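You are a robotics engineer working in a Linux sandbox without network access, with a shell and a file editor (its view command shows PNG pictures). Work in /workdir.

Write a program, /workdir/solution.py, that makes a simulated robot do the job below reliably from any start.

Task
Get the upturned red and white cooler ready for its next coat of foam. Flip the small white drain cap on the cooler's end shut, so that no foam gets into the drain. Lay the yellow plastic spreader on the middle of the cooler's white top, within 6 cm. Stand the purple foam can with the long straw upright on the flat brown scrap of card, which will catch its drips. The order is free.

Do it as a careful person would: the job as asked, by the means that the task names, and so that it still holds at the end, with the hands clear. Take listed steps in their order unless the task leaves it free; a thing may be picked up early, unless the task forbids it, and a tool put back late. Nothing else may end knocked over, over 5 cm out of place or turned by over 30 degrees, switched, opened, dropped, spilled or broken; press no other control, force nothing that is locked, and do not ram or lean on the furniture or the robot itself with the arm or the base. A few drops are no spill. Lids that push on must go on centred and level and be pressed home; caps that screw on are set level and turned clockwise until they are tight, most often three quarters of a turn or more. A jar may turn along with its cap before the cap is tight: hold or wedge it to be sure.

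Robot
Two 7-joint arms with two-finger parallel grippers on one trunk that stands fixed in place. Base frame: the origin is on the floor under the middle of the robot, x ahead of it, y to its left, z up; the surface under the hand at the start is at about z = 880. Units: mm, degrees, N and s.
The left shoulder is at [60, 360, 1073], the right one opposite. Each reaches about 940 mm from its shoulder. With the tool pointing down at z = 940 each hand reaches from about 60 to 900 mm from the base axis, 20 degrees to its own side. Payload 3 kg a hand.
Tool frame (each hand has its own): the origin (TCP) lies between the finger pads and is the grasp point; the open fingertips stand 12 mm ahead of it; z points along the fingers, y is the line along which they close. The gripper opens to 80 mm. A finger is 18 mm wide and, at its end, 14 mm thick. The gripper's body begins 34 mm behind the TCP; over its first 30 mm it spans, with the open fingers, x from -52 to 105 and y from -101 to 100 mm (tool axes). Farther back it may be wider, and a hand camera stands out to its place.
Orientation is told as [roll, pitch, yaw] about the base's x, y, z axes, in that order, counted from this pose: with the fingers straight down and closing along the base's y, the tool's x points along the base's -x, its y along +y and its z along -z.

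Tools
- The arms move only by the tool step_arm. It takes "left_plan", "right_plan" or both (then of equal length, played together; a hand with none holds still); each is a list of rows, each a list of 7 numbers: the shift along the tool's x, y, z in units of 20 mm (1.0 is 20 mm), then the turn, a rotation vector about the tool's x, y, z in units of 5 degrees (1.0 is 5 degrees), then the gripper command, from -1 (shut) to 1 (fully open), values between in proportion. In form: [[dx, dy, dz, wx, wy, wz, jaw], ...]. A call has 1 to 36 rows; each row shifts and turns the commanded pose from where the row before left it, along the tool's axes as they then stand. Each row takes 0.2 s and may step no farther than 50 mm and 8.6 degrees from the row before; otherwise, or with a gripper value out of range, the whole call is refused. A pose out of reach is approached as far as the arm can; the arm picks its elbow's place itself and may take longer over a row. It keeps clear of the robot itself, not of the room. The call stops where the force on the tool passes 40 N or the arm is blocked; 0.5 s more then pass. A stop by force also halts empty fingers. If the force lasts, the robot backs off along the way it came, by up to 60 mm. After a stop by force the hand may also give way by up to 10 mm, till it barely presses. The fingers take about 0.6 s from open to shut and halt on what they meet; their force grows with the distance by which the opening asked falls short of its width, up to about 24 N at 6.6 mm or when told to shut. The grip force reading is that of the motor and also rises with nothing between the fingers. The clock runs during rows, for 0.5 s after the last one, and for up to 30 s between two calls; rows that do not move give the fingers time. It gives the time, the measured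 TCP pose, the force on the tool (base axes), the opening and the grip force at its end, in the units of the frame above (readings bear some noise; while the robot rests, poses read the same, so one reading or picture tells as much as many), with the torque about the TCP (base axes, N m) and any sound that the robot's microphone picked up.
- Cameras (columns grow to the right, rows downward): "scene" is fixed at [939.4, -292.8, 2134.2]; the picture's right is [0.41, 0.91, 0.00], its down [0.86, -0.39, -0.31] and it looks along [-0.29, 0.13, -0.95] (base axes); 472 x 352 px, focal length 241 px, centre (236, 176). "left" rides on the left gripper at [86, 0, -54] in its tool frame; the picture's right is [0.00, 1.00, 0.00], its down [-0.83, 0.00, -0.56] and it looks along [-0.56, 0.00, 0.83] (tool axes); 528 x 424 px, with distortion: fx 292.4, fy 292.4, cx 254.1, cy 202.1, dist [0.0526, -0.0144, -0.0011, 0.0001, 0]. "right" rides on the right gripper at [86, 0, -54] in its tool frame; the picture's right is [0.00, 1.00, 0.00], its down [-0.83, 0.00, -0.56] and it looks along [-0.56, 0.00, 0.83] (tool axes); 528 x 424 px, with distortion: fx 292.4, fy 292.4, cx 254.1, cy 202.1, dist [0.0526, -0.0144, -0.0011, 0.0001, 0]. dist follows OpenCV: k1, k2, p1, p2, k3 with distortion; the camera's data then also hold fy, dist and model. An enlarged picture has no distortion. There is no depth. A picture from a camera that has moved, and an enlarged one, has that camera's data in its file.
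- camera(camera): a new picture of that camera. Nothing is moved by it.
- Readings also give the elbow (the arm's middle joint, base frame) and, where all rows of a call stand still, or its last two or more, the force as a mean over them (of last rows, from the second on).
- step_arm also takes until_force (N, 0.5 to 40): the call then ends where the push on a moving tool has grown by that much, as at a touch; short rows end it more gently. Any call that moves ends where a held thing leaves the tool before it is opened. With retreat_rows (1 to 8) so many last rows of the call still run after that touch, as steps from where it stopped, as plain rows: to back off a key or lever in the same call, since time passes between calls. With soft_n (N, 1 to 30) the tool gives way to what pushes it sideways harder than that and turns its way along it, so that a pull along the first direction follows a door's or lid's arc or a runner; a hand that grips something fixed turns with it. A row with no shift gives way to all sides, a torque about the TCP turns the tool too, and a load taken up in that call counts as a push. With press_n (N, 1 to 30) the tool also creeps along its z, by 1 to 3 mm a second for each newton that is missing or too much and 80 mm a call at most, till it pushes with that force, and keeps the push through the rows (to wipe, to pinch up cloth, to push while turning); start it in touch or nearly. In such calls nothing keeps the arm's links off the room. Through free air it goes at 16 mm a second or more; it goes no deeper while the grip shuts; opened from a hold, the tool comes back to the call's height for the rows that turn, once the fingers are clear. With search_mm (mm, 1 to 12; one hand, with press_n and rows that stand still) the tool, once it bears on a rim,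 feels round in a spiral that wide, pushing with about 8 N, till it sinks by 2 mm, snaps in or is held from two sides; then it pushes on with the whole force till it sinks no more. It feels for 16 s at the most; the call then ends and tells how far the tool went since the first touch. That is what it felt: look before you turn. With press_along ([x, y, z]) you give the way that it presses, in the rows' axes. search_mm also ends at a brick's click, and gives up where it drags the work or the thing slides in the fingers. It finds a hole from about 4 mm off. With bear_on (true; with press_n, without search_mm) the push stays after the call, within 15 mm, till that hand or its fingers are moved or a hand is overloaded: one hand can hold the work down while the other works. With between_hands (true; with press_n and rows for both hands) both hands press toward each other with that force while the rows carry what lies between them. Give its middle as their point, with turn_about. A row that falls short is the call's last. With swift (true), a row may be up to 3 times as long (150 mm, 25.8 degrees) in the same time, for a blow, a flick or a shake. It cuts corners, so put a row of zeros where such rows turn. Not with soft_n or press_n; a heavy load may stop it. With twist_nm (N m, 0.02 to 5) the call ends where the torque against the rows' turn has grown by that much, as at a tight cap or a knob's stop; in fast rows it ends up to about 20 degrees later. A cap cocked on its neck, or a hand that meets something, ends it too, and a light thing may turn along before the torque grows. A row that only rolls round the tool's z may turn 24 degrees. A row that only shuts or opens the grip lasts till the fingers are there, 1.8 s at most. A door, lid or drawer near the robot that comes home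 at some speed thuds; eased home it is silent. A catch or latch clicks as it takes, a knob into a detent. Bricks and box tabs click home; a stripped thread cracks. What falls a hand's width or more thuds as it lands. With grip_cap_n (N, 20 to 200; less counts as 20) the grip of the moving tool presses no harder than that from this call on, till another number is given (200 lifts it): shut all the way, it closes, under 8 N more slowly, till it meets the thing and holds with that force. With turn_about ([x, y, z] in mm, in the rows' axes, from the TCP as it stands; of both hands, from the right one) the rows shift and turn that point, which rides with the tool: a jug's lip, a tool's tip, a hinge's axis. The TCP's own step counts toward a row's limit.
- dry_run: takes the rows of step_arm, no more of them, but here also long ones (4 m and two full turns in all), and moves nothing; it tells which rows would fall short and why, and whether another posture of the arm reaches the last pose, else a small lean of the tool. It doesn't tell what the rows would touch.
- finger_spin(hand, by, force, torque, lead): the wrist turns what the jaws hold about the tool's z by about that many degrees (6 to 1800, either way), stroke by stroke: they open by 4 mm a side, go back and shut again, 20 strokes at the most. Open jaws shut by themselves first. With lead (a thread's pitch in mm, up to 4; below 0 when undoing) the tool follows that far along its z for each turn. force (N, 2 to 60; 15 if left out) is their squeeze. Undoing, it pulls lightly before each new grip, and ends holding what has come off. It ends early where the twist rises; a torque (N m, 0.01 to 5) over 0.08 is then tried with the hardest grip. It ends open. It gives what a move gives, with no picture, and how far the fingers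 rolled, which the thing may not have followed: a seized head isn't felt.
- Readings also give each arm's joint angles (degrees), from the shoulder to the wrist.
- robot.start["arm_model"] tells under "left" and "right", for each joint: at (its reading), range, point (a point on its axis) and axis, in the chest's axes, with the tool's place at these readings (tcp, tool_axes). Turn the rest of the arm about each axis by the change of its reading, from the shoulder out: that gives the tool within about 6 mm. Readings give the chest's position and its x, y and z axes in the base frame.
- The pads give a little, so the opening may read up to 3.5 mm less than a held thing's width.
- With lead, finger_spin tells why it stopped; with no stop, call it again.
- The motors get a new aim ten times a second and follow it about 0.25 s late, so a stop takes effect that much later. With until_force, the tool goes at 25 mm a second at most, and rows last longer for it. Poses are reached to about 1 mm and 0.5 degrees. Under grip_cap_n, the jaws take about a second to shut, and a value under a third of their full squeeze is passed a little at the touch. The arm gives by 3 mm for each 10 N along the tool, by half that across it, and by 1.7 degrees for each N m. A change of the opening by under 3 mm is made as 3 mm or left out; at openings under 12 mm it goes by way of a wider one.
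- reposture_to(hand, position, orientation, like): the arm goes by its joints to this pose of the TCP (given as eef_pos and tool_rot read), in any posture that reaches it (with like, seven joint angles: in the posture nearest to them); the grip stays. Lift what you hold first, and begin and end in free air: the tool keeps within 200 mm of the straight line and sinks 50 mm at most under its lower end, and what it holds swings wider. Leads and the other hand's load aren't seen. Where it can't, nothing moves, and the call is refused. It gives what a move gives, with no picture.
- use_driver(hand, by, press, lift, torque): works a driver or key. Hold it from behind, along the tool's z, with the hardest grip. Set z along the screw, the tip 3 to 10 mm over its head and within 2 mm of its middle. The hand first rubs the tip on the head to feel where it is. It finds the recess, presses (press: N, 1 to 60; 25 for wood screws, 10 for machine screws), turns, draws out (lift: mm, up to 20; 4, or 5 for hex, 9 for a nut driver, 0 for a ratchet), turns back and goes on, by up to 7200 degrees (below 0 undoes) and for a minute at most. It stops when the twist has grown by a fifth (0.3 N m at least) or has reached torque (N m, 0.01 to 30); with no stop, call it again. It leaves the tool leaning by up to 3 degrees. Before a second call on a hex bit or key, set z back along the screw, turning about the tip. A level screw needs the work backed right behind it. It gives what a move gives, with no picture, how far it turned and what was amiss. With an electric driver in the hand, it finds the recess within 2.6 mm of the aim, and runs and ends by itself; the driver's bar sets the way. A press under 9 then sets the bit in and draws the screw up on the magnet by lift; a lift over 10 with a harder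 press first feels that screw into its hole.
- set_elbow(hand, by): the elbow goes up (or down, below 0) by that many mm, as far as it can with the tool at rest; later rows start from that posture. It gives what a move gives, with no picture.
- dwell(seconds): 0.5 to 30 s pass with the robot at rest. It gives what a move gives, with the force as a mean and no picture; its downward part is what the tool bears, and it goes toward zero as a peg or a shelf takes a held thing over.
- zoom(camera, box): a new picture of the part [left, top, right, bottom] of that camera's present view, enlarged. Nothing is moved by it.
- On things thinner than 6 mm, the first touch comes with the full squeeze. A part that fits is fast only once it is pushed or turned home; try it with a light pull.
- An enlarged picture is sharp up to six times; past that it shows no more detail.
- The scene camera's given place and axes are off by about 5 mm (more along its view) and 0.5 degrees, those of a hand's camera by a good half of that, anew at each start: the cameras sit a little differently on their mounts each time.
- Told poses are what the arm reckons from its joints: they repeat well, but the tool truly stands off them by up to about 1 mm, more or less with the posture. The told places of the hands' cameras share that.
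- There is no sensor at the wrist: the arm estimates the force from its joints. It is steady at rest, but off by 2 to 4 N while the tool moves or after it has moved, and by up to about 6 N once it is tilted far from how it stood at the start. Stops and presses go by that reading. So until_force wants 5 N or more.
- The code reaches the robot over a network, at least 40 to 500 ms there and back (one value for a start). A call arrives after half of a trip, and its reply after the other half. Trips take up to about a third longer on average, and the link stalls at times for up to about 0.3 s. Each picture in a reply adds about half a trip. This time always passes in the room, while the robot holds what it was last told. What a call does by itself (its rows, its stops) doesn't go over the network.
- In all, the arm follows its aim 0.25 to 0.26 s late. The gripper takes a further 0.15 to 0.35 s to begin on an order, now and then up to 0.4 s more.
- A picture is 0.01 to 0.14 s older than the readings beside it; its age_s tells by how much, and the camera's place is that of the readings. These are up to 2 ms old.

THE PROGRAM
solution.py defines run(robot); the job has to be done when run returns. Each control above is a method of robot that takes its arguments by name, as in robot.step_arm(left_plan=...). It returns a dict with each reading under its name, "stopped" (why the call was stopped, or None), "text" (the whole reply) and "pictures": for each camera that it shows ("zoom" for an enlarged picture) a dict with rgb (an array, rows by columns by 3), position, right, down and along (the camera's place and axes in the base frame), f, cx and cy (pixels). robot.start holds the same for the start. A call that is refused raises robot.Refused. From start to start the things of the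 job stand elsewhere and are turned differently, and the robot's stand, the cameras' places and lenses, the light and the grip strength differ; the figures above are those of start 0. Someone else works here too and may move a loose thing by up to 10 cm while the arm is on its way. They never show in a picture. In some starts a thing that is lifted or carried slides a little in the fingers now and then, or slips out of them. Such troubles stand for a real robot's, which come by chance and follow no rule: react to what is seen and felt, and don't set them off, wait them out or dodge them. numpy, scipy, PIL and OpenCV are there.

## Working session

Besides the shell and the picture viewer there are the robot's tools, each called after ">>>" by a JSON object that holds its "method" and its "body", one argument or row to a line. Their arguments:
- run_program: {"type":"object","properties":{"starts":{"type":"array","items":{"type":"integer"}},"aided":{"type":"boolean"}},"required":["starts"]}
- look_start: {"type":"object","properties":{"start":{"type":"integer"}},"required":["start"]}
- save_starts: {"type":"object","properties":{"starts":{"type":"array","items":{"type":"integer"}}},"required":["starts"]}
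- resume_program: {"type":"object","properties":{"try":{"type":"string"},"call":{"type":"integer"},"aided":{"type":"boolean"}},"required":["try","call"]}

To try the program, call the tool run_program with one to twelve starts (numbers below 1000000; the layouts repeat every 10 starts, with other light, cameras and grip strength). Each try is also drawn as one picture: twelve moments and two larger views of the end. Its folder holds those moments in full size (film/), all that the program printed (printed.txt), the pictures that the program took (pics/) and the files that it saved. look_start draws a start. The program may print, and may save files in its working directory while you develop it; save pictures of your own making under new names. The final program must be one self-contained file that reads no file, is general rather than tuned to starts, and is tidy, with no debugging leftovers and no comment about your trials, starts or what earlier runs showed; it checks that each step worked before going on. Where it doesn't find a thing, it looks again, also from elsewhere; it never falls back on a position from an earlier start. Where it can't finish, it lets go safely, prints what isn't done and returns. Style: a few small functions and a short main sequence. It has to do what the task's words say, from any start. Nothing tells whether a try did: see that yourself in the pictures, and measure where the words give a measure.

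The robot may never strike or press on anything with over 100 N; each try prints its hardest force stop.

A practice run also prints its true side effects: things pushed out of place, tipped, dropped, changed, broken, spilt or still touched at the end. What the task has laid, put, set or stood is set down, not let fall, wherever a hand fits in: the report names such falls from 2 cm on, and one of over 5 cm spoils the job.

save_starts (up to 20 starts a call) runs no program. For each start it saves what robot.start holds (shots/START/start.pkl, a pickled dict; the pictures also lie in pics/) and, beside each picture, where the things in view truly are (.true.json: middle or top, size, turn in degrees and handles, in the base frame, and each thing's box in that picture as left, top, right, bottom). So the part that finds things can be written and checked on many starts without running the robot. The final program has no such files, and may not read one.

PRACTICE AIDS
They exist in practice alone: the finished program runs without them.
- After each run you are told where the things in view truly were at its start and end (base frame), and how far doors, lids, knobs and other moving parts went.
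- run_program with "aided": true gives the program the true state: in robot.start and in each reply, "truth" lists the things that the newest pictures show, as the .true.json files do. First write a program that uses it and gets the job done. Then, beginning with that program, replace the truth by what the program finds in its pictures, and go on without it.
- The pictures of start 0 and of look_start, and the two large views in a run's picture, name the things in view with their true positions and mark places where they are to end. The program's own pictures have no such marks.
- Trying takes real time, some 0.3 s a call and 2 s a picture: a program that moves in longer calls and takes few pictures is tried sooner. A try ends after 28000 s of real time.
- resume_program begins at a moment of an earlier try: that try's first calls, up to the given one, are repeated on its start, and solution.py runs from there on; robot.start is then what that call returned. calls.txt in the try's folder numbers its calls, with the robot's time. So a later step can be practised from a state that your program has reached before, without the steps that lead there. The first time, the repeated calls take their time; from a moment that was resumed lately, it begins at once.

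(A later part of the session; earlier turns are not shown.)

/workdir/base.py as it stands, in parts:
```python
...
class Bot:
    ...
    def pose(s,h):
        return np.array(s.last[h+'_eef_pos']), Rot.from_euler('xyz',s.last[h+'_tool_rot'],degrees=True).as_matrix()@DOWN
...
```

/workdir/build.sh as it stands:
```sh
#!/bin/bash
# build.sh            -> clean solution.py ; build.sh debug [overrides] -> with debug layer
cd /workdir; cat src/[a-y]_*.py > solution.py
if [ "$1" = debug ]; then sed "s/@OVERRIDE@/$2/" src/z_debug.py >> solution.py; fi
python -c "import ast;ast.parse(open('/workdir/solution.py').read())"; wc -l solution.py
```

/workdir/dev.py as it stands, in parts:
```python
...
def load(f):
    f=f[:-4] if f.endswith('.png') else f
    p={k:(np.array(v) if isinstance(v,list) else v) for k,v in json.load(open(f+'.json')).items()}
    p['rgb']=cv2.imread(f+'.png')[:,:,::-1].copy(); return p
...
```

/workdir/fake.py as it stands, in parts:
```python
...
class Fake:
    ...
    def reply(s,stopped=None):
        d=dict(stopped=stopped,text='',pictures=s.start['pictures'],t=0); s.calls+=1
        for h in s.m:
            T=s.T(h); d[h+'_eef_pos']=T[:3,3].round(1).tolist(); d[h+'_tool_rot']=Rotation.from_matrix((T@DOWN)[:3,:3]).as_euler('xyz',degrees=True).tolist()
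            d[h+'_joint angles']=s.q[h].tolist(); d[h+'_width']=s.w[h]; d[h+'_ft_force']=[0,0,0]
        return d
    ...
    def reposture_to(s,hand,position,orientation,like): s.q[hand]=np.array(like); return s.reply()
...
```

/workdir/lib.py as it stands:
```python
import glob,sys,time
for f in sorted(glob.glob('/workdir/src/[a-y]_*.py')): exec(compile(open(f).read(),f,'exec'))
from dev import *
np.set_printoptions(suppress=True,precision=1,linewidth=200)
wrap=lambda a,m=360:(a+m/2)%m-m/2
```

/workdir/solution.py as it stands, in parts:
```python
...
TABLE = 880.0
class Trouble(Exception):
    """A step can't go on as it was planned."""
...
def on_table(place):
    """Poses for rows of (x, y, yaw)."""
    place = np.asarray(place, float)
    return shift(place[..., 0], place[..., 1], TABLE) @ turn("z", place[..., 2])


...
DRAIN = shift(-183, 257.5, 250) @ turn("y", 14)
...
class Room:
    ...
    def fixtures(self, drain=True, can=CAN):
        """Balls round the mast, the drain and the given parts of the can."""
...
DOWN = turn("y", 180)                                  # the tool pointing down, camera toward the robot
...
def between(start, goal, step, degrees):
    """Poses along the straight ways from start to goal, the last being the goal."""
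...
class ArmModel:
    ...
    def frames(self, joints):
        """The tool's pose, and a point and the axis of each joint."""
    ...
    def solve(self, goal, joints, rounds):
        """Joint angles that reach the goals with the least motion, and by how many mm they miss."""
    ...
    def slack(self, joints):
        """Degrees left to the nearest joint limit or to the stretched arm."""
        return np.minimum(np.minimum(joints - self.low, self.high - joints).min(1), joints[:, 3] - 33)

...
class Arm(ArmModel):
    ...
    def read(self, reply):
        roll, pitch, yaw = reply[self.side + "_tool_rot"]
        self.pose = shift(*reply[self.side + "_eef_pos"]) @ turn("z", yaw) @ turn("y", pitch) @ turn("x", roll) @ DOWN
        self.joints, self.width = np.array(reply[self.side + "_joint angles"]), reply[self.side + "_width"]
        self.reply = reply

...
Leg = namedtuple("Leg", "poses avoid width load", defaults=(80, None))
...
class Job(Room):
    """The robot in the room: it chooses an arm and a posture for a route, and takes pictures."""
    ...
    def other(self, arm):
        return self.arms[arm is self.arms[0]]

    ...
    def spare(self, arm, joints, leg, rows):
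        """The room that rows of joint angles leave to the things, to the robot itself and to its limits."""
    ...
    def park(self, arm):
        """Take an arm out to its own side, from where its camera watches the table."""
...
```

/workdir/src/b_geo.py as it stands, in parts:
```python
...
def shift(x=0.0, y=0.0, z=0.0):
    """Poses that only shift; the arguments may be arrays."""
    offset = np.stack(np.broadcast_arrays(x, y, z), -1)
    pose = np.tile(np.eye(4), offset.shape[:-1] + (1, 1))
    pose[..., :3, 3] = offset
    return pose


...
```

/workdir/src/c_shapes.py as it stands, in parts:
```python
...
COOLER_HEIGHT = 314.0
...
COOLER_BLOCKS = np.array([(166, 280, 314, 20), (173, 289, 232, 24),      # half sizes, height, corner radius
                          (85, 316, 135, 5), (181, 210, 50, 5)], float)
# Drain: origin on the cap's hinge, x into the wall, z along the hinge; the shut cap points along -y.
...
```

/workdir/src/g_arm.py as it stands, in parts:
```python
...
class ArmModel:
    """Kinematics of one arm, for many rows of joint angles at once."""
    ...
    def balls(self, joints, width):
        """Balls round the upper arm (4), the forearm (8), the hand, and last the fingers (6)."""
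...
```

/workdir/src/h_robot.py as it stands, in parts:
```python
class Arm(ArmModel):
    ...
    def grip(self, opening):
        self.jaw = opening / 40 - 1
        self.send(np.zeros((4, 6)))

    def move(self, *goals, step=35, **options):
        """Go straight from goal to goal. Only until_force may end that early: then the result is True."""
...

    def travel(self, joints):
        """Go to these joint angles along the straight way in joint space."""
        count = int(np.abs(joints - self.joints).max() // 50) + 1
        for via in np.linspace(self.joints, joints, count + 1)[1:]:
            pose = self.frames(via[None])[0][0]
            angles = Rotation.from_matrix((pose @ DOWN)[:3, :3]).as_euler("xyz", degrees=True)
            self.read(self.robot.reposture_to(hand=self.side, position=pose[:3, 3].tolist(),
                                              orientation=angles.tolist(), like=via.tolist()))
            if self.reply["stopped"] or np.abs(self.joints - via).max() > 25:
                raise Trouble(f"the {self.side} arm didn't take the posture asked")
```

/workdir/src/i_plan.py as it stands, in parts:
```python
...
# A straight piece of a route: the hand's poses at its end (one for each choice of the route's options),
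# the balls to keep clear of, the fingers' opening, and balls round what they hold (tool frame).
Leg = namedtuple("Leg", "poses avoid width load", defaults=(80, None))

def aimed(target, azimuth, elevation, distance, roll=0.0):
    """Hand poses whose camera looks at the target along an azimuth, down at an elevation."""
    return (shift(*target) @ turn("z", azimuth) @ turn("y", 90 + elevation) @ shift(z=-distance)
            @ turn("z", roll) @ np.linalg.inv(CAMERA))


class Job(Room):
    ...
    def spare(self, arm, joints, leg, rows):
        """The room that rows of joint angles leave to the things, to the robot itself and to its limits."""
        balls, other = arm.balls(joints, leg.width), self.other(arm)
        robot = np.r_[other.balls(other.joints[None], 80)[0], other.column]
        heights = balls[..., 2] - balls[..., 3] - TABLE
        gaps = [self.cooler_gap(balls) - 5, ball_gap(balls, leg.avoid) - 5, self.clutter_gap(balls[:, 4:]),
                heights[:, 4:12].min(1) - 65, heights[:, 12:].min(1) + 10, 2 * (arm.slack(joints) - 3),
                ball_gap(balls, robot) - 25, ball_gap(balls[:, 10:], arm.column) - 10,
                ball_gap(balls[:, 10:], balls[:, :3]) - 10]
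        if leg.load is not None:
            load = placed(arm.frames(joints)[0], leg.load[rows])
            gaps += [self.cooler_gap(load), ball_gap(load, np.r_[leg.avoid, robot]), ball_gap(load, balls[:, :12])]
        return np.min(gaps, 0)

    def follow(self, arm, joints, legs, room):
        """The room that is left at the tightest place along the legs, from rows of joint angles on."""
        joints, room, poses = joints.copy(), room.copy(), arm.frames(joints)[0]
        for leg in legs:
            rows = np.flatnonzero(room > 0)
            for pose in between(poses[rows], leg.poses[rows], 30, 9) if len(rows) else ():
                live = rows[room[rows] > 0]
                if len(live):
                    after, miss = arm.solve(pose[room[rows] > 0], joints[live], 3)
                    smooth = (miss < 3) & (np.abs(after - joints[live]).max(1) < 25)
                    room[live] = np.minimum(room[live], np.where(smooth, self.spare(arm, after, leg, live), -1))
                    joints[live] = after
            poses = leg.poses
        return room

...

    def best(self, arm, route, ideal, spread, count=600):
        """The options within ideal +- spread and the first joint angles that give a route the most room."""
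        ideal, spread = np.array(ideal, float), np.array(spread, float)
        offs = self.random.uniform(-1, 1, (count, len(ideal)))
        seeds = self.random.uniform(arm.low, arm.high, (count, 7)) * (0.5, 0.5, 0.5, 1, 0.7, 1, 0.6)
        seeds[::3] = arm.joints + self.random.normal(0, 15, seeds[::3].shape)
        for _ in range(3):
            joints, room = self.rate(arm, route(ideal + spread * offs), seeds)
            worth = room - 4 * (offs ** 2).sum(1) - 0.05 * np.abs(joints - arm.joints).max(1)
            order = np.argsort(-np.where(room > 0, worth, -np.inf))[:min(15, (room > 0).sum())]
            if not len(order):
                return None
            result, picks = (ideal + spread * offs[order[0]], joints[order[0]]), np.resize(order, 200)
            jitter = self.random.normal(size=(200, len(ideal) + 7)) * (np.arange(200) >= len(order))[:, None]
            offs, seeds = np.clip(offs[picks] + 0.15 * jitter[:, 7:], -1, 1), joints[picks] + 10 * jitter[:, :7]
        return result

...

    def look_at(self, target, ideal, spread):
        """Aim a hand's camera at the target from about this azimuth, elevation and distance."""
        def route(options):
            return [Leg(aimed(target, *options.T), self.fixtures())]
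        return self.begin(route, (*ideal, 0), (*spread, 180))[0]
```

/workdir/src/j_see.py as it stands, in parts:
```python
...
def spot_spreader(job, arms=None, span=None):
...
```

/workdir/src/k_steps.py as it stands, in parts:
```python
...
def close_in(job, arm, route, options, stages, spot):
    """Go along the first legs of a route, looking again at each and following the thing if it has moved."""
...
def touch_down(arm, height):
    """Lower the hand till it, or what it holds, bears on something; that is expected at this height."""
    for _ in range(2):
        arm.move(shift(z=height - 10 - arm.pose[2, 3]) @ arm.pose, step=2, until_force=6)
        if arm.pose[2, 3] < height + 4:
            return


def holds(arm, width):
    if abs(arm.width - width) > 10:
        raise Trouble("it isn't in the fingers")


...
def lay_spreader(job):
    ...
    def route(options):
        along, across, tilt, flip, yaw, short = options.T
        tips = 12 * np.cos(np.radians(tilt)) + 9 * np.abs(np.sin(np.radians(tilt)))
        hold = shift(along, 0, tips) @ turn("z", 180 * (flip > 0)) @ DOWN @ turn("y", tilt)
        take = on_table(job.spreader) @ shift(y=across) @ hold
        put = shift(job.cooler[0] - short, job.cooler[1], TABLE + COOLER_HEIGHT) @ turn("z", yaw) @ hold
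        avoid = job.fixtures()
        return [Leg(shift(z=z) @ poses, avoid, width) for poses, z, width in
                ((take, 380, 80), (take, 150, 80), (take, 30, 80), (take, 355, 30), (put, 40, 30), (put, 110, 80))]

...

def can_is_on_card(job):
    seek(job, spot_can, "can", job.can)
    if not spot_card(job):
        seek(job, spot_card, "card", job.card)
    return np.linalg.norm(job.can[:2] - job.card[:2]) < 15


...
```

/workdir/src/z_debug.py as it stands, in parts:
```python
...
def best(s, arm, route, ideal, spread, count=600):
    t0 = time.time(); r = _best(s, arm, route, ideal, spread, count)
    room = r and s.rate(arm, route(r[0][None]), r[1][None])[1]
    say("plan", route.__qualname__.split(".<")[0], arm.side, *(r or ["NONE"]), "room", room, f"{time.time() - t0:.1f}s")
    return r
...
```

```bash
cd /workdir; cat runs/006_start0/calls.txt | cut -c1-400; cat src/[a-i]_*.py > solution.py; cat >> solution.py <<'EOF'
import pickle
def run(robot):
    np.set_printoptions(suppress=True,precision=0,linewidth=200)
    job=Job(robot); job.cooler=np.array([820,-119,16.]); job.drain=on_table(job.cooler)@DRAIN
    rng=np.random.default_rng(1); out=[]
    for arm in job.arms[::-1]:
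        leg=Leg(None,job.fixtures()); sg=np.sign(arm.shoulder[1])
        for k in range(70):
            Q=np.clip(arm.joints+rng.uniform(-45,45,(400,7)),arm.low+5,arm.high-5)
            r=np.min([job.spare(arm,arm.joints+p*(Q-arm.joints),leg,None) for p in(.25,.5,.75,1)],0)
            T=arm.frames(Q)[0]
            ok=np.flatnonzero((r>10)&(T[:,0,3]>150)&(T[:,2,2]<0.1)&(T[:,2,3]<1500)&(T[:,2,3]>1290)&(np.abs(Q[:,0])<120))
            if not len(ok): print('none'); continue
            q=Q[ok[0]]; pose=T[ok[0]]; q0=arm.joints
            try:
                arm.read(robot.reposture_to(hand=arm.side,position=pose[:3,3].tolist(),orientation=Rotation.from_matrix((pose@DOWN)[:3,:3]).as_euler('xyz',degrees=True).tolist(),like=q.tolist())); why=arm.reply['stopped']
            except robot.Refused as e: why=str(e)[:150]
            dq=np.abs(q-arm.joints).max()
            out.append((arm.side,q0,q,arm.joints,job.other(arm).joints,why))
            if dq>3: print(arm.side[0],'from',q0,'want',q,'got',arm.joints,'elbow',arm.frames(q[None])[1][0,3],'->',arm.frames(arm.joints[None])[1][0,3],why)
        job.park(arm) if 0 else None
    pickle.dump(out,open('rep.pkl','wb'))
EOF
```

```text
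1 3.9 s reposture_to
2 6.4 s reposture_to
```

>>> {"method": "run_program", "body": {
  "starts": [0],
  "aided": true
}}

```text
start 0: the program ran to its end; ended at 314 s after 140 calls; force stops 0; side effects: none; picture: runs/007_start0/film.png
truly, at the start (base frame, mm): drain cap middle [562.0, 84.0, 1132.0], turned to 132.0 degrees (shut 0.0, open 140.0); plastic spreader middle [521.0, -327.0, 884.0], turned 120.0 degrees; steel-belted cooler middle [819.0, -115.0, 1052.0], turned 106.0 degrees; expanding foam can middle [629.0, 290.0, 987.0], turned 8.0 degrees; scrap card middle [530.0, 237.0, 881.0], turned -81.0 degrees; straw tip middle [539.0, 278.0, 1218.0], slid to 0.0 (shut 0.0, open 8.0)
truly, at the end (base frame, mm): drain cap middle [562.0, 84.0, 1132.0], turned to 132.0 degrees (shut 0.0, open 140.0); plastic spreader middle [521.0, -327.0, 884.0], turned 120.0 degrees; steel-belted cooler middle [819.0, -115.0, 1052.0], turned 106.0 degrees; expanding foam can middle [629.0, 290.0, 987.0], turned 8.0 degrees; scrap card middle [530.0, 237.0, 881.0], turned -81.0 degrees
truly, parts that move: drain cap turns from 0 (shut) to 140 (open) degrees: 132 at the start, 132 to 132 on the way, 132 at the end; straw tip slides from 0 (shut) to 8 (open) mm: 0 at the start, 0 to 0 on the way, 0 at the end; foam trigger slides from 0 (shut) to 4 (open) mm: -0 at the start, -0 to -0 on the way, -0 at the end; drain end carrying handle turns from 0 (shut) to 168 (open) degrees: -0 at the start, -0 to -0 on the way, -0 at the end; dial turns from 0 (shut) to 355 (open) degrees: 0 at the start, 0 to 0 on the way, 0 at the end; plain end carrying handle turns from 0 (shut) to 168 (open) degrees: -0 at the start, -0 to -0 on the way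, -0 at the end
 -179.] want [  91.  -24.  -19.  120.  131.   14. -136.] got [  85.  -24.  -15.  120.  129.   16. -133.] elbow [  89. -417. 1393.] -> [  76. -415. 1395.] None
r from [  85.  -24.  -15.  120.  129.   16. -133.] want [ 82. -50. -34. 136. 114.   7. -96.] got [ 77. -48. -31. 138. 112.  12. -91.] elbow [  80. -562. 1329.] -> [  59. -551. 1338.] None
r from [ 77. -48. -31. 138. 112.  12. -91.] want [108. -16. -29. 104.  95.  10. -54.] got [105. -15. -27. 104.  95.  11. -53.] elbow [ 104. -364. 1397.] -> [  99. -363. 1397.] None
r from [105. -15. -27. 104.  95.  11. -53.] want [ 96.  13. -67.  92. 113.  47. -88.] got [ 93.  12. -62.  91. 111.  45. -88.] elbow [ 124. -248. 1373.] -> [ 128. -255. 1375.] None
r from [ 93.  12. -62.  91. 111.  45. -88.] want [  59.   38.  -61.   69.  107.   53. -110.] got [  58.   36.  -57.   69.  105.   51. -111.] elbow [ 238. -202. 1296.] -> [ 238. -208. 1301.] None
r from [  58.   36.  -57.   69.  105.   51. -111.] want [ 67.  39. -91.  74. 104.  43. -69.] got [ 67.  36. -88.  74. 100.  40. -70.] elbow [ 213. -208. 1318.] -> [ 210. -216. 1325.] None
r from [  42.   43. -126.  119.   73.   10.  -45.] want [  85.   60. -118.   84.   62.   51.  -44.] got [ 102.   27. -102.   88.    3.   34.  -16.] elbow [ 157. -113. 1264.] -> [ 112. -219. 1363.] None
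r from [  75.  -14. -115.   93.  -28.   27.   23.] want [  87.  -45. -126.   57.  -60.   15.   60.] got [  75.  -14. -115.   93.  -28.   27.   23.] elbow [ 115. -622. 1260.] -> [ 104. -484. 1372.] it found no way there; nothing moved
r from [  75.  -14. -115.   93.  -28.   27.   23.] want [  82.    2. -106.   96.   -1.   22.   25.] got [  75.    3. -100.   96.    0.   22.   24.] elbow [ 137. -381. 1390.] -> [ 140. -377. 1389.] None
r from [ 12. -15. -82.  93. -15.  21. -31.] want [ 39.  21. -55.  75.  15.  64. -56.] got [ 37.  21. -52.  75.  13.  63. -55.] elbow [ 226. -313. 1351.] -> [ 226. -316. 1351.] None
r from [ 34. -31. -20. 115.  27.  42. -49.] want [ 57.  -6. -51.  99.  65.  18. -82.] got [ 50.  -5. -44.  99.  67.  19. -84.] elbow [ 123. -380. 1393.] -> [ 123. -374. 1393.] None
r from [ 28. -21. -14. 107.  35.  37. -56.] want [ 25.  14. -31.  78.  69.  69. -19.] got [ 21.  14. -26.  78.  67.  69. -19.] elbow [ 210. -337. 1362.] -> [ 211. -341. 1362.] None
r from [  59.  -19. -112.   54.   24.  127.   58.] want [ 23. -50. -70.  95.  49. 125.  45.] got [  59.  -19. -112.   54.   24.  127.   58.] elbow [-117. -520. 1297.] -> [  60. -511. 1363.] it found no way there; nothing moved
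```

```bash
cd /workdir; ls runs/007_start0; cat > t15.py <<'EOF'
from lib import *
np.set_printoptions(suppress=True,precision=0,linewidth=220)
d=pickle.load(open('shots/0/start.pkl','rb')); M={h:ArmModel(d,h) for h in('left','right')}
R=pickle.load(open(glob.glob('runs/007_start0/**/rep.pkl',recursive=True)[0],'rb'))
dq=np.array([np.abs(r[2]-r[3]).max() for r in R]); print(np.sort(dq))
for (h,q0,q,g,o,why),x in zip(R,dq):
    m=M[h]; e=lambda q:m.frames(q[None])[1][0,3]
    if x>8: print(h[0],'from',q0,'want',q,'got',g,e(q),e(g),'wrist',m.frames(q[None])[1][0,4],why and why[:20])
print('accepted elbows')
for (h,q0,q,g,o,why),x in zip(R,dq):
    m=M[h]; e=m.frames(q[None])[1][0,3]
    if x<=8 and (e[0]<-20 or abs(e[1])<230 or abs(e[1])>520 or e[2]<1270): print(h[0],q,e,round(x))
EOF
python t15.py
```

```text
calls.txt
film
film.png
pics
printed.txt
rep.pkl
solution.py
[  0.   0.   0.   0.   0.   0.   0.   0.   0.   0.   0.   0.   0.   0.   0.   0.   0.   0.   0.   0.   0.   0.   1.   1.   1.   1.   1.   1.   1.   1.   1.   1.   1.   1.   1.   1.   1.   1.   1.   1.   1.   1.   1.
   1.   1.   1.   1.   1.   2.   2.   2.   2.   2.   2.   2.   2.   2.   2.   2.   2.   2.   2.   2.   2.   2.   3.   3.   3.   3.   3.   3.   3.   3.   3.   3.   3.   3.   3.   3.   3.   3.   3.   3.   3.   3.   3.
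   4.   4.   4.   4.   4.   4.   4.   4.   4.   4.   4.   4.   4.   5.   5.   5.   5.   5.   5.   5.   5.   5.   6.   6.   6.   6.   6.   6.   6.   6.   7.   7.   7.   8.   8.   8.  11.  16.  16.  19.  20.  30.  34.
  37.  37.  38.  39.  42.  42.  59.  60.  63. 104. 188.]
l from [ 22. -14. -35.  96.   6. 109.  66.] want [ 50.  -3. -24.  90.   3. 153.  59.] got [ 39.  -3. -13.  91.   2. 153.  58.] [ 123.  336. 1393.] [ 121.  334. 1393.] wrist [ 465.  168. 1490.] None
l from [ -2.  -4. -15.  60.  28. 134.  46.] want [  3.  27.   7.  62.  64. 166.  41.] got [ -2.  -4. -15.  60.  28. 134.  46.] [ 276.  337. 1317.] [ 115.  383. 1394.] wrist [ 654.  278. 1405.] it found no way ther
l from [  0. -18.  17.  74.  30. 162. -71.] want [-42. -54.  45.  90.  40. 122. -97.] got [-26. -42.  47.  91.  29. 114. -86.] [ -68.  168. 1304.] [ -67.  230. 1345.] wrist [ 180.   24. 1573.] None
l from [-26. -42.  47.  91.  29. 114. -86.] want [ -32.  -22.   65.   73.   44.  131. -103.] got [-26. -42.  47.  91.  29. 114. -86.] [  27.  251. 1379.] [ -67.  230. 1345.] wrist [ 249.   22. 1609.] it found no way ther
l from [-26. -42.  47.  91.  29. 114. -86.] want [ -31.  -72.    8.  124.   16.   98. -102.] got [-26. -42.  47.  91.  29. 114. -86.] [-168.  207. 1249.] [ -67.  230. 1345.] wrist [  75.  292. 1545.] it found no way ther
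l from [ -55.   55.  -58.   47.  -23.   -3. -173.] want [ -42.   29.  -56.   89.  -30.  -13. -199.] got [ -42.   30.  -59.   86.  -44.  -13. -183.] [ 158.  539. 1328.] [ 156.  542. 1327.] wrist [ 116.  929. 1301.] None
l from [ -33.  -39.   23.  151.  -27.  -25. -110.] want [ -24.  -65.   38.  154.  -14.    4. -153.] got [   3.  -52.   17.  147.  -75.   23. -110.] [-156.  211. 1268.] [-141.  347. 1330.] wrist [ 235.  221. 1308.] None
l from [ 63. -11. -62. 106. -65.  44.  -7.] want [ 48. -46. -91.  77. -25.  23.   9.] got [  53.  -30. -108.   77.   16.   22.  -16.] [ -29.  585. 1292.] [  15.  550. 1335.] wrist [ 154.  914. 1404.] None
l from [  89.  -48. -108.   62.   21.   50.    1.] want [102. -71. -73.  50. -12.  71.  24.] got [101. -57. -97.  50.  18.  71.  14.] [ 200.  626. 1200.] [ 192.  609. 1239.] wrist [ 484.  838. 1369.] None
r from [-24. -65. -29. 145.  16.  13. -82.] want [-29. -83.   5. 140.  29.  57. -58.] got [ 159.  -79.    6.  138. -127.  166.    3.] [-202. -206. 1192.] [ 331. -475. 1215.] wrist [  54. -316. 1468.] None
r from [ 159.  -79.    6.  138. -127.  166.    3.] want [ 118.  -86.   11.  128. -149.  160.  -29.] got [ 114.  -87.   11.  127. -140.  158.  -24.] [ 194. -640. 1176.] [ 174. -650. 1173.] wrist [  43. -498. 1510.] None
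r from [  91.  -69.   -4.  143. -120.  159.  -44.] want [  66.  -68.  -35.  133. -141.  151.  -85.] got [  28.  -49.  -24.  129. -103.  123.  -65.] [  -8. -624. 1253.] [ -91. -478. 1337.] wrist [ 286. -440. 1437.] None
r from [ 86. -38.  -8. 112. -84. 151. -83.] want [ 95. -77.   5.  97. -97. 168. -38.] got [ -9. -53. -23. 105. -26.  97. -76.] [  78. -650. 1223.] [-148. -360. 1325.] wrist [  40. -601. 1610.] None
r from [ -9. -53. -23. 105. -26.  97. -76.] want [ 31. -68. -46. 109. -70.  92. -94.] got [  -3.  -39.  -45.  113.  -36.   65. -111.] [-141. -551. 1246.] [ -98. -410. 1355.] wrist [ 130. -715. 1478.] None
r from [  38.  -38.  -15.  132.   -8.   18. -137.] want [  20.  -33.  -18.  141.    6.  -15. -137.] got [  25.  -33.  -18.  140.   25.  -16. -155.] [ -30. -420. 1381.] [ -27. -428. 1380.] wrist [ 358. -382. 1332.] None
r from [  25.  -33.  -18.  140.   25.  -16. -155.] want [  51.  -66.   18.  152.   64.    5. -115.] got [  81.  -54.    7.  136.  114.  -25. -179.] [-121. -543. 1274.] [  18. -562. 1326.] wrist [  51. -203. 1369.] None
r from [  42.   43. -126.  119.   73.   10.  -45.] want [  85.   60. -118.   84.   62.   51.  -44.] got [ 102.   27. -102.   88.    3.   34.  -16.] [ 157. -113. 1264.] [ 112. -219. 1363.] wrist [ 488. -126. 1475.] None
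r from [  75.  -14. -115.   93.  -28.   27.   23.] want [  87.  -45. -126.   57.  -60.   15.   60.] got [  75.  -14. -115.   93.  -28.   27.   23.] [ 115. -622. 1260.] [ 104. -484. 1372.] wrist [ 323. -945. 1342.] it found no way ther
r from [  59.  -19. -112.   54.   24.  127.   58.] want [ 23. -50. -70.  95.  49. 125.  45.] got [  59.  -19. -112.   54.   24.  127.   58.] [-117. -520. 1297.] [  60. -511. 1363.] wrist [  71. -839. 1428.] it found no way ther
accepted elbows
l [-51. -35.  47. 104.  52. 104. -20.] [  22.  217. 1364.] 4
l [ -55.   55.  -58.   47.  -22.   -3. -173.] [ 166.  634. 1217.] 1
l [ -32.  -39.   22.  151.  -26.  -25. -112.] [ -40.  262. 1368.] 2
l [ -21.  -34.  -41.  111. -150.   -6.  -97.] [ -77.  366. 1369.] 0
l [  41.  -39. -106.   84.   31.   24.    5.] [ -50.  562. 1305.] 1
l [ 81. -53. -87.  82.  15.  14.  21.] [ 101.  620. 1266.] 0
l [  88.  -51. -104.   63.   15.   49.    3.] [ 130.  619. 1259.] 5
l [  57.  -30. -100.   47.  -27.  139.   51.] [  35.  549. 1339.] 1
l [ 75. -42. -95.  73. -41.  64. -19.] [  82.  591. 1302.] 0
l [ 12. -53. -20. 104. -60. 125. -32.] [-133.  430. 1327.] 0
l [ 36. -43.   6. 114. -49.  94.   9.] [ -70.  445. 1360.] 3
l [ 25. -39.  42. 122. -27. 132. -27.] [ -99.  374. 1358.] 0
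l [-27. -34.  -2. 106.  -4. 115. -30.] [ -39.  313. 1381.] 0
r [ 92.  31. -99.  85.  73. 161.  67.] [ 136. -204. 1350.] 3
r [ 78.  34. -84.  61.  83. 170. -34.] [ 178. -196. 1330.] 6
r [ 12. -51. -42. 111. -23.  69. -55.] [-131. -456. 1320.] 4
r [ 45. -42. -66. 116.  23.  31. -43.] [ -16. -544. 1332.] 1
r [ 19. -54. -26. 132.  58.  37. -85.] [-130. -463. 1318.] 3
r [-25. -65. -29. 145.  18.  13. -84.] [-188. -288. 1273.] 2
r [  90.  -69.   -4.  142. -118.  158.  -43.] [  66. -626. 1262.] 1
r [ 54. -39. -53.  85. -59. 119. -98.] [  20. -529. 1349.] 1
r [  50.  -32.   21.  126.   11.   40. -136.] [ -28. -418. 1382.] 1
r [  37.  -38.  -14.  132.   -7.   18. -137.] [ -35. -456. 1370.] 1
r [ 82. -50. -34. 136. 114.   7. -96.] [  80. -562. 1329.] 6
r [  59.   38.  -61.   69.  107.   53. -110.] [ 238. -202. 1296.] 4
r [ 67.  39. -91.  74. 104.  43. -69.] [ 213. -208. 1318.] 4
```

```bash
cd /workdir
python - <<'EOF'
s=open('src/i_plan.py').read()
i=s.index('    def follow('); j=s.index('    def look_at')
s=s[:i]+'''    def follow(self, arm, joints, legs, room, floor=0):
        """The room at the tightest place along the legs from rows of joint angles on; rows end at the floor."""
        joints, room, poses = joints.copy(), room.copy(), arm.frames(joints)[0]
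        for leg in legs:
            rows = np.flatnonzero(room > floor)
            for pose in between(poses[rows], leg.poses[rows], 35, 10) if len(rows) else ():
                live = rows[room[rows] > floor]
                if len(live):
                    after, miss = arm.solve(pose[room[rows] > floor], joints[live], 3)
                    jump = np.abs(after - joints[live]).max(1)
                    room[live] = np.min([room[live], self.spare(arm, after, leg, live), 40 - 10 * miss, 60 - 2 * jump], 0)
                    joints[live] = after
            poses = leg.poses
        return room

    def rate(self, arm, legs, seeds, floor):
        """Joint angles for the first pose of each route, and the room on the way there and along it."""
        joints, miss = arm.solve(legs[0].poses, seeds, 20)
        ease = np.min([arm.slack(joints) - 12, 150 - joints[:, 3], 62 - np.abs(joints[:, 1])], 0)
        room = np.min([self.spare(arm, joints, legs[0], None) - 10, 3 * ease, 30 - 30 * (miss // 1)], 0)
        room = self.follow(arm, joints, legs[1:], room, floor)
        for part in np.arange(1, 12) / 12:
            live = np.flatnonzero(room > floor)
            if len(live):
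                via = arm.joints + part * (joints[live] - arm.joints)
                room[live] = np.minimum(room[live], self.spare(arm, via, legs[0], live) + 5 - 80 * part * (1 - part))
        return joints, room

    def best(self, arm, route, ideal, spread, count):
        """The options within ideal +- spread and the first joint angles that give a route the most room."""
        ideal, spread = np.array(ideal, float), np.array(spread, float)
        offs = self.random.uniform(-1, 1, (count, len(ideal)))
        seeds = self.random.uniform(arm.low, arm.high, (count, 7)) * (0.5, 0.4, 0.5, 0.8, 0.7, 0.8, 0.7)
        seeds[::3] = arm.joints + self.random.normal(0, 15, seeds[::3].shape)
        for floor in (-40, -25, -10, 0):
            joints, room = self.rate(arm, route(ideal + spread * offs), seeds, floor)
            worth = room + 2 * np.minimum(room, 8) - 4 * (offs ** 2).sum(1) - 0.05 * np.abs(joints - arm.joints).max(1)
            order = np.argsort(-np.where(room > floor, worth, -np.inf))[:min(16, (room > floor).sum())]
            if not len(order):
                return None
            plan, picks = (ideal + spread * offs[order[:1]], joints[order[0]]), np.resize(order, 160)
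            jitter = self.random.normal(size=(160, 7 + len(ideal))) * (np.arange(160) >= len(order))[:, None]
            offs, seeds = np.clip(offs[picks] + 0.15 * jitter[:, 7:], -1, 1), joints[picks] + 10 * jitter[:, :7]
        return plan

    def check(self, arm, legs):
        if self.follow(arm, arm.joints[None], legs, np.ones(1))[0] <= 0:
            raise Trouble("the way isn't free")

    def enter(self, arm, route, ideal, spread, count):
        """Take the arm to the first pose of a route that it can follow; gives the options, or None."""
        plan = self.best(arm, route, ideal, spread, count)
        if plan is None:
            return None
        try:
            arm.travel(plan[1])
            self.check(arm, route(plan[0]))
        except (Trouble, self.robot.Refused):
            return None
        return plan[0]

    def park(self, arm):
        """Take an arm out to its own side, from where its camera watches the table."""
        side = np.sign(arm.shoulder[1])

        def route(options):
            return [Leg(aimed((self.cooler[0] - 280, 280 * side, TABLE + 80), *options.T), self.fixtures())]
        for count in (300, 1000, 1000):
            if not arm.parked:
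                arm.parked = self.enter(arm, route, (-65 * side, 42, 650, 0), (15, 6, 60, 60), count) is not None

    def begin(self, route, ideal, spread):
        """Take whichever arm can follow the route to its first pose, the other being out of the way."""
        for which, count in ((0, 500), (0, 1500), (1, 1000), (1, 2000), (0, 3000)):
            arm = self.arms[which]
            self.park(self.other(arm))
            options = self.enter(arm, route, ideal, spread, count)
            if options is not None:
                return arm, options
        raise Trouble("neither arm has room for it")

'''+s[j:]
open('src/i_plan.py','w').write(s)
s=open('src/h_robot.py').read()
i=s.index('    def travel(')
s=s[:i]+'''    def travel(self, joints):
        """Go to these joint angles along the straight way in joint space."""
        self.parked = False
        count = int(np.abs(joints - self.joints).max() // 50) + 1
        for via in np.linspace(self.joints, joints, count + 1)[1:]:
            pose = self.frames(via[None])[0][0]
            angles = Rotation.from_matrix((pose @ DOWN)[:3, :3]).as_euler("xyz", degrees=True)
            self.read(self.robot.reposture_to(hand=self.side, position=pose[:3, 3].tolist(),
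                                              orientation=angles.tolist(), like=via.tolist()))
            if self.reply["stopped"]:
                raise Trouble(f"the {self.side} arm was stopped")


'''
open('src/h_robot.py','w').write(s)
s=open('src/z_debug.py').read()
s=s.replace("spread, count=600):","spread, count):").replace("s.rate(arm, route(r[0][None]), r[1][None])[1]","s.rate(arm, route(r[0]), r[1][None], -99)[1]")
open('src/z_debug.py','w').write(s)
EOF
export OMP_NUM_THREADS=1; (python fake.py 0 0 1 2 3 4 > f1.txt 2>&1 &  python fake.py 0 5 6 7 8 9 > f2.txt 2>&1; wait); cat f1.txt f2.txt | grep -v "step \|repo \|look_at right \[\|park left \[" | cut -c1-220
```

```text
===== 0 0 [ 820. -119.   16.] {'spreader': array([ 521., -327.,  120.]), 'can': array([629., 290., 188.]), 'card': array([530., 237., -81.])}
[ 10    0.0] plan shut_cap right [[55.5 -0.4]] [-34.4 -38.4  77.3 127.7  18.6  13.9  25.2] room [30.] 2.2s
[ 30    0.0] plan lay_spreader right [[-20.7  -0.8 -25.1  -0.5  24.2  18.5]] [ -52.    -7.5   40.7   94.4   24.3  107.5 -128.2] room [11.4] 4.6s
[ 58    0.0] plan stand_can right [[ 32.2 131.4 -13.4]] [  13.7   10.7   42.1   96.4  -58.8   27.8 -119. ] room [9.3] 2.7s
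sol:895: UserWarning: Gimbal lock detected. Setting third angle to zero since it is not possible to uniquely determine all angles.
All done.
[ 83    0.0] real 21
===== 1 1 [ 720. -119.   16.] {'spreader': array([431., -86.,  96.]), 'can': array([415., 300.,  89.]), 'card': array([516., 319.,  89.])}
[ 93    0.0] plan shut_cap right [[56.2  5.5]] [-13.1 -45.5  66.8 138.8  26.1  14.6  20.7] room [30.] 1.9s
[112    0.0] plan lay_spreader right [[-27.6  16.  -13.6  -0.2  -5.9   8.8]] [ 49.1 -26.6 -15.4 117.    5.1  82.2 -61.5] room [11.4] 3.4s
[137    0.0] plan stand_can right [[24.  96.1  9.4]] [ 41.6   1.3  33.4 101.8 -62.2  50.1 -98.5] room [20.5] 1.8s
All done.
[160    0.0] real 37
===== 2 2 [ 870. -168.   16.] {'spreader': array([ 610., -262.,  158.]), 'can': array([576., 295., 340.]), 'card': array([609., 161., -81.])}
[170    0.0] plan shut_cap right [[53.6 -0.4]] [-42.1 -39.3  78.9 126.   40.2  15.5   1.7] room [30.] 1.6s
[190    0.0] plan lay_spreader right NONE room None 1.2s
[190    0.0] plan lay_spreader right NONE room None 3.4s
[190    0.0] plan Job.park right [[ 65.3  42.3 638.2  12.6]] [-105.    51.9  121.9   76.4  -34.3  124.2  -51.2] room [30.] 0.9s
[193    0.0] plan lay_spreader left NONE room None 0.3s
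[193    0.0] plan lay_spreader left NONE room None 0.7s
[193    0.0] plan lay_spreader right NONE room None 9.9s
lay_spreader: neither arm has room for it
[199    0.0] plan lay_spreader right NONE room None 1.6s
[199    0.0] plan lay_spreader right NONE room None 3.8s
[199    0.0] plan lay_spreader left NONE room None 0.3s
[199    0.0] plan lay_spreader left NONE room None 0.6s
[199    0.0] plan lay_spreader right NONE room None 9.3s
lay_spreader: neither arm has room for it
[205    0.0] plan lay_spreader right NONE room None 1.7s
[205    0.0] plan lay_spreader right NONE room None 4.4s
[205    0.0] plan lay_spreader left NONE room None 0.3s
[205    0.0] plan lay_spreader left NONE room None 0.7s
[205    0.0] plan lay_spreader right NONE room None 10.0s
lay_spreader: neither arm has room for it
[211    0.0] plan lay_spreader right NONE room None 1.3s
[211    0.0] plan lay_spreader right NONE room None 3.8s
[211    0.0] plan lay_spreader left NONE room None 0.3s
[211    0.0] plan lay_spreader left NONE room None 0.6s
[211    0.0] plan lay_spreader right NONE room None 9.0s
lay_spreader: neither arm has room for it
[217    0.0] plan lay_spreader right NONE room None 1.4s
[217    0.0] plan lay_spreader right NONE room None 4.0s
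[217    0.0] plan lay_spreader left NONE room None 0.3s
[217    0.0] plan lay_spreader left NONE room None 0.7s
[217    0.0] plan lay_spreader right NONE room None 9.0s
lay_spreader: neither arm has room for it
[229    0.0] plan stand_can right [[ 35.  102.8 -45.7]] [  33.2    8.1   22.5   97.8  -52.8   24.5 -122.1] room [15.8] 2.3s
Not done: lay the spreader on the cooler
[253    0.0] real 128
===== 3 3 [770.  31.  16.] {'spreader': array([ 474., -145.,  -46.]), 'can': array([451., 404., 253.]), 'card': array([491., 221., -67.])}
[265    0.0] plan shut_cap right [[58.6 20. ]] [-45.7 -38.6  97.6 112.2  43.9   9.5  -2.3] room [16.2] 1.5s
[287    0.0] plan lay_spreader right NONE room None 1.1s
[287    0.0] plan lay_spreader right [[-27.    9.9  30.    0.2  22.7  17.7]] [ 64.8 -18.9 -17.4 111.3 -35.5  89.6 -84.4] room [30.] 4.3s
[314    0.0] plan stand_can right [[ 47.9 120.5 -10.5]] [  77.5    8.7  -13.5   97.9  -41.6   19.9 -130. ] room [6.2] 1.5s
All done.
[336    0.0] real 144
===== 4 4 [ 770. -169.   16.] {'spreader': array([ 481., -207.,  -92.]), 'can': array([523., 316., 146.]), 'card': array([544., 155., 172.])}
[346    0.0] plan shut_cap right [[54.8 -1.2]] [-19.6 -46.3  66.  138.7  29.7  16.9  17. ] room [30.] 1.7s
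[365    0.0] plan lay_spreader right [[ -19.3  -12.4  -28.4    0.1 -125.9   10.7]] [ 49.  -30.7 -28.  120.9  12.1  74.6 -67.1] room [22.9] 3.0s
[391    0.0] plan stand_can right [[ 34.7 113.4 -42.1]] [  90.     4.6  -31.1  101.8  -50.    25.9 -118.2] room [20.5] 1.9s
All done.
[415    0.0] real 159
===== 5 5 [ 620. -119.   16.] {'spreader': array([ 342., -131.,  -53.]), 'can': array([384., 352., 337.]), 'card': array([383., 233., 150.])}
[ 10    0.0] plan shut_cap right [[55.  -1.9]] [ 17.4 -37.3  48.1 139.7 -27.8  33.5  72.9] room [30.] 1.7s
[ 30    0.0] plan lay_spreader right [[-28.9 -16.   19.6   0.5 -47.2  10.9]] [ 92.2 -37.5 -23.8 119.6 -31.  106.1 -58.6] room [24.2] 4.2s
[ 56    0.0] plan stand_can right [[ 42.6  96.2 -24.4]] [  46.4    0.8   24.2  104.9  -56.3   29.5 -112.9] room [14.6] 2.0s
sol:895: UserWarning: Gimbal lock detected. Setting third angle to zero since it is not possible to uniquely determine all angles.
All done.
[ 80    0.0] real 18
===== 6 6 [670. -69.  16.] {'spreader': array([ 378., -237.,  -37.]), 'can': array([388., 377.,  67.]), 'card': array([384., 217., 110.])}
[ 90    0.0] plan shut_cap right [[53.8  3.4]] [-10.  -43.5  68.2 132.6   7.3  23.6  42.3] room [30.] 1.7s
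[109    0.0] plan lay_spreader right [[-21.1  10.3  25.7  -0.1 140.9  12. ]] [ 43.9 -31.6 -22.6 117.3  11.5 104.2  64.3] room [29.9] 4.1s
[134    0.0] plan stand_can right [[ 38.2  85.1 -24.7]] [  49.2    9.2   25.7   94.4  -61.4   38.6 -108.5] room [4.8] 1.9s
All done.
[157    0.0] real 35
===== 7 7 [720. -18.  16.] {'spreader': array([ 421., -152.,   68.]), 'can': array([447., 487., 354.]), 'card': array([413., 277.,  -1.])}
[168    0.0] plan shut_cap right [[53.8  3. ]] [-26.3 -31.9  80.8 120.  -11.   23.9  54.9] room [30.] 1.8s
[188    0.0] plan lay_spreader right [[ -30.9   -2.8   30.    -0.1 -146.2   19.1]] [  4.7 -13.7  27.  101.1 -13.1 114.7 -41.2] room [30.] 5.0s
[214    0.0] plan stand_can right [[ 47.2 117.4 -17.2]] [  43.1   28.8   37.    73.1  -64.5   37.6 -122.2] room [15.] 2.7s
All done.
[237    0.0] real 55
===== 8 8 [ 770. -169.   16.] {'spreader': array([ 483., -311.,  173.]), 'can': array([456., 194.,   6.]), 'card': array([ 538.,  295., -175.])}
[247    0.0] plan shut_cap right [[54.9 -2.1]] [ -2.8 -30.1  47.8 138.7 -26.7  16.9  59.1] room [30.] 2.0s
[268    0.0] plan lay_spreader right [[ -14.   -10.2  -24.1    0.3 -180.    10.4]] [-53.5 -52.   40.5 126.9  37.3  73.  -15.6] room [28.8] 4.5s
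[295    0.0] plan stand_can right [[ 40.7  98.9 -11.2]] [  72.   -19.6  -14.8  127.3  -57.2   20.8 -120.1] room [6.7] 3.0s
All done.
[319    0.0] real 76
===== 9 9 [720. -18.  16.] {'spreader': array([ 409., -159., -107.]), 'can': array([492., 463., 325.]), 'card': array([434., 318., -40.])}
[329    0.0] plan shut_cap right [[55.2  6.1]] [-27.  -37.7  80.8 122.3   4.2  19.1  42. ] room [30.] 2.2s
[349    0.0] plan lay_spreader right [[-21.4   6.3  20.9   0.3   7.8   5.7]] [ -4.  -15.4  35.2 100.7  -5.8 107.2 -45. ] room [30.] 5.3s
[375    0.0] plan stand_can right [[ 39.9 105.9 -10.1]] [  40.5   34.1   42.4   66.6  -71.7   45.6 -118.8] room [20.5] 2.7s
All done.
[396    0.0] real 98
```

```bash
cd /workdir; python - <<'EOF'
s=open('src/i_plan.py').read()
s=s.replace('''# the balls to keep clear of, the fingers' opening, and balls round what they hold (tool frame).
Leg = namedtuple("Leg", "poses avoid width load", defaults=(80, None))''','''# the balls to keep clear of, the fingers' opening, balls round what they hold (tool frame),
# and whether the fingers are meant to come down on a top.
Leg = namedtuple("Leg", "poses avoid width load lands", defaults=(80, None, False))''')
s=s.replace('''        robot = np.r_[''','''        balls[:, -6:, 2] += 30 * leg.lands
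        robot = np.r_[''')
s=s.replace("heights[:, 12:].min(1) + 10,","heights[:, 12:].min(1) - 8,")
open('src/i_plan.py','w').write(s)
s=open('src/f_room.py').read()
open('src/f_room.py','w').write(s)
s=open('src/c_shapes.py').read()
s=s.replace("(181, 210, 50, 5)","(181, 210, 70, 5)")
open('src/c_shapes.py','w').write(s)
s=open('src/k_steps.py').read()
i=s.index("        avoid = job.fixtures()\n        return [Leg(shift(z=z)"); j=s.index("def can_is_on_card")
s=s[:i]+'''        path = [(shift(z=380) @ take, 80), (shift(z=150) @ take, 80), (shift(z=30) @ take, 80), (take, 80),
                (shift(z=350) @ take, 30), (shift(z=30) @ put, 30), (put, 30), (put @ shift(z=-90), 80)]
        return [Leg(poses, job.fixtures(), width, lands=index > 0) for index, (poses, width) in enumerate(path)]

    arm, options = job.begin(route, (-24, 0, 8, 0, 0, 12), (12, 16, 35, 1, 180, 16))
    try:
        legs = close_in(job, arm, route, options, (1, 2), lambda: spot_spreader(job, [arm], (130, 130)))
        take, lifted, over, put = (leg.poses[0] for leg in legs[3:7])
        touch_down(arm, take[2, 3])
        arm.move(shift(z=1.5) @ arm.pose)
        arm.grip(0)
        holds(arm, 27)
        arm.move(lifted, step=25)
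        holds(arm, 27)
        arm.move(over, step=25)
        holds(arm, 27)
        touch_down(arm, put[2, 3])
    finally:
        arm.grip(80)
        if arm.pose[2, 3] < TABLE + COOLER_HEIGHT:
            arm.move(shift(z=TABLE + 390 - arm.pose[2, 3]) @ arm.pose)
        else:
            arm.move(arm.pose @ shift(z=-90))


'''+s[j:]
open('src/k_steps.py','w').write(s)
EOF
export OMP_NUM_THREADS=1; (python fake.py 0 0 1 2 3 4 > f1.txt 2>&1 &  python fake.py 0 5 6 7 8 9 > f2.txt 2>&1; wait); cat f1.txt f2.txt | grep "=====\|lay_\|done" | cut -c1-220; ./build.sh debug cooler,drain,spreader,card,can,straw
```

```text
===== 0 0 [ 820. -119.   16.] {'spreader': array([ 521., -327.,  120.]), 'can': array([629., 290., 188.]), 'card': array([530., 237., -81.])}
[ 30    0.0] plan lay_spreader right [[-27.6  10.3 -15.9  -0.3  14.4  14.4]] [   5.4  -10.2   -9.7   99.2   11.6   99.6 -123. ] room [15.7] 4.8s
All done.
===== 1 1 [ 720. -119.   16.] {'spreader': array([431., -86.,  96.]), 'can': array([415., 300.,  89.]), 'card': array([516., 319.,  89.])}
[111    0.0] plan lay_spreader right [[-28.6  15.9  35.3   0.4  99.4  17.9]] [ -2.9 -31.3  16.6 123.8  43.9  84.4  92. ] room [6.4] 4.9s
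All done.
===== 2 2 [ 870. -168.   16.] {'spreader': array([ 610., -262.,  158.]), 'can': array([576., 295., 340.]), 'card': array([609., 161., -81.])}
[186    0.0] plan lay_spreader right NONE room None 1.2s
[186    0.0] plan lay_spreader right [[ -25.4   -5.3   32.5   -0.6 -166.2   25.7]] [ -30.2  -15.    38.8  111.5   -9.1   52.6 -144.2] room [10.] 6.6s
All done.
===== 3 3 [770.  31.  16.] {'spreader': array([ 474., -145.,  -46.]), 'can': array([451., 404., 253.]), 'card': array([491., 221., -67.])}
[269    0.0] plan lay_spreader right [[-22.6   5.8  19.3   0.   28.6  19.8]] [ 40.2 -18.1  -1.4 110.1 -19.7  86.4 -94.1] room [22.8] 4.6s
All done.
===== 4 4 [ 770. -169.   16.] {'spreader': array([ 481., -207.,  -92.]), 'can': array([523., 316., 146.]), 'card': array([544., 155., 172.])}
[347    0.0] plan lay_spreader right [[-14.1  -5.6  33.6  -0.  -98.   10.4]] [ 10.2 -25.6  -1.3 120.6  32.9  79.7  96.5] room [8.8] 5.0s
All done.
===== 5 5 [ 620. -119.   16.] {'spreader': array([ 342., -131.,  -53.]), 'can': array([384., 352., 337.]), 'card': array([383., 233., 150.])}
[ 30    0.0] plan lay_spreader right [[-30.9 -16.   21.6   0.2 -18.8  14.7]] [ 81.1 -34.5 -16.2 120.  -28.3 103.8 -62.8] room [17.6] 5.1s
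All done.
===== 6 6 [670. -69.  16.] {'spreader': array([ 378., -237.,  -37.]), 'can': array([388., 377.,  67.]), 'card': array([384., 217., 110.])}
[104    0.0] plan lay_spreader right [[-19.4  11.2  18.4  -0.4 119.2  23.1]] [ 11.3 -30.6   2.7 117.9  16.  104.2  52.9] room [23.6] 4.5s
All done.
===== 7 7 [720. -18.  16.] {'spreader': array([ 421., -152.,   68.]), 'can': array([447., 487., 354.]), 'card': array([413., 277.,  -1.])}
[183    0.0] plan lay_spreader right [[ -28.8    7.1   17.7   -0.3 -146.2   17.3]] [ 14.1 -20.3  15.7 107.7  -6.1 105.5 -40.7] room [24.3] 5.6s
All done.
===== 8 8 [ 770. -169.   16.] {'spreader': array([ 483., -311.,  173.]), 'can': array([456., 194.,   6.]), 'card': array([ 538.,  295., -175.])}
[262    0.0] plan lay_spreader right [[-23.8   2.3   8.6   0.9 -16.2  19.7]] [ 38.8 -15.1 -28.6 101.5  -4.5  99.9  18.1] room [22.2] 4.0s
All done.
===== 9 9 [720. -18.  16.] {'spreader': array([ 409., -159., -107.]), 'can': array([492., 463., 325.]), 'card': array([434., 318., -40.])}
[339    0.0] plan lay_spreader right [[-23.9   2.4  17.8   0.3   8.9  17.5]] [-48.8 -41.3  57.6 101.7  17.7 108.3 -68.7] room [24.2] 4.2s
All done.
952 solution.py
```

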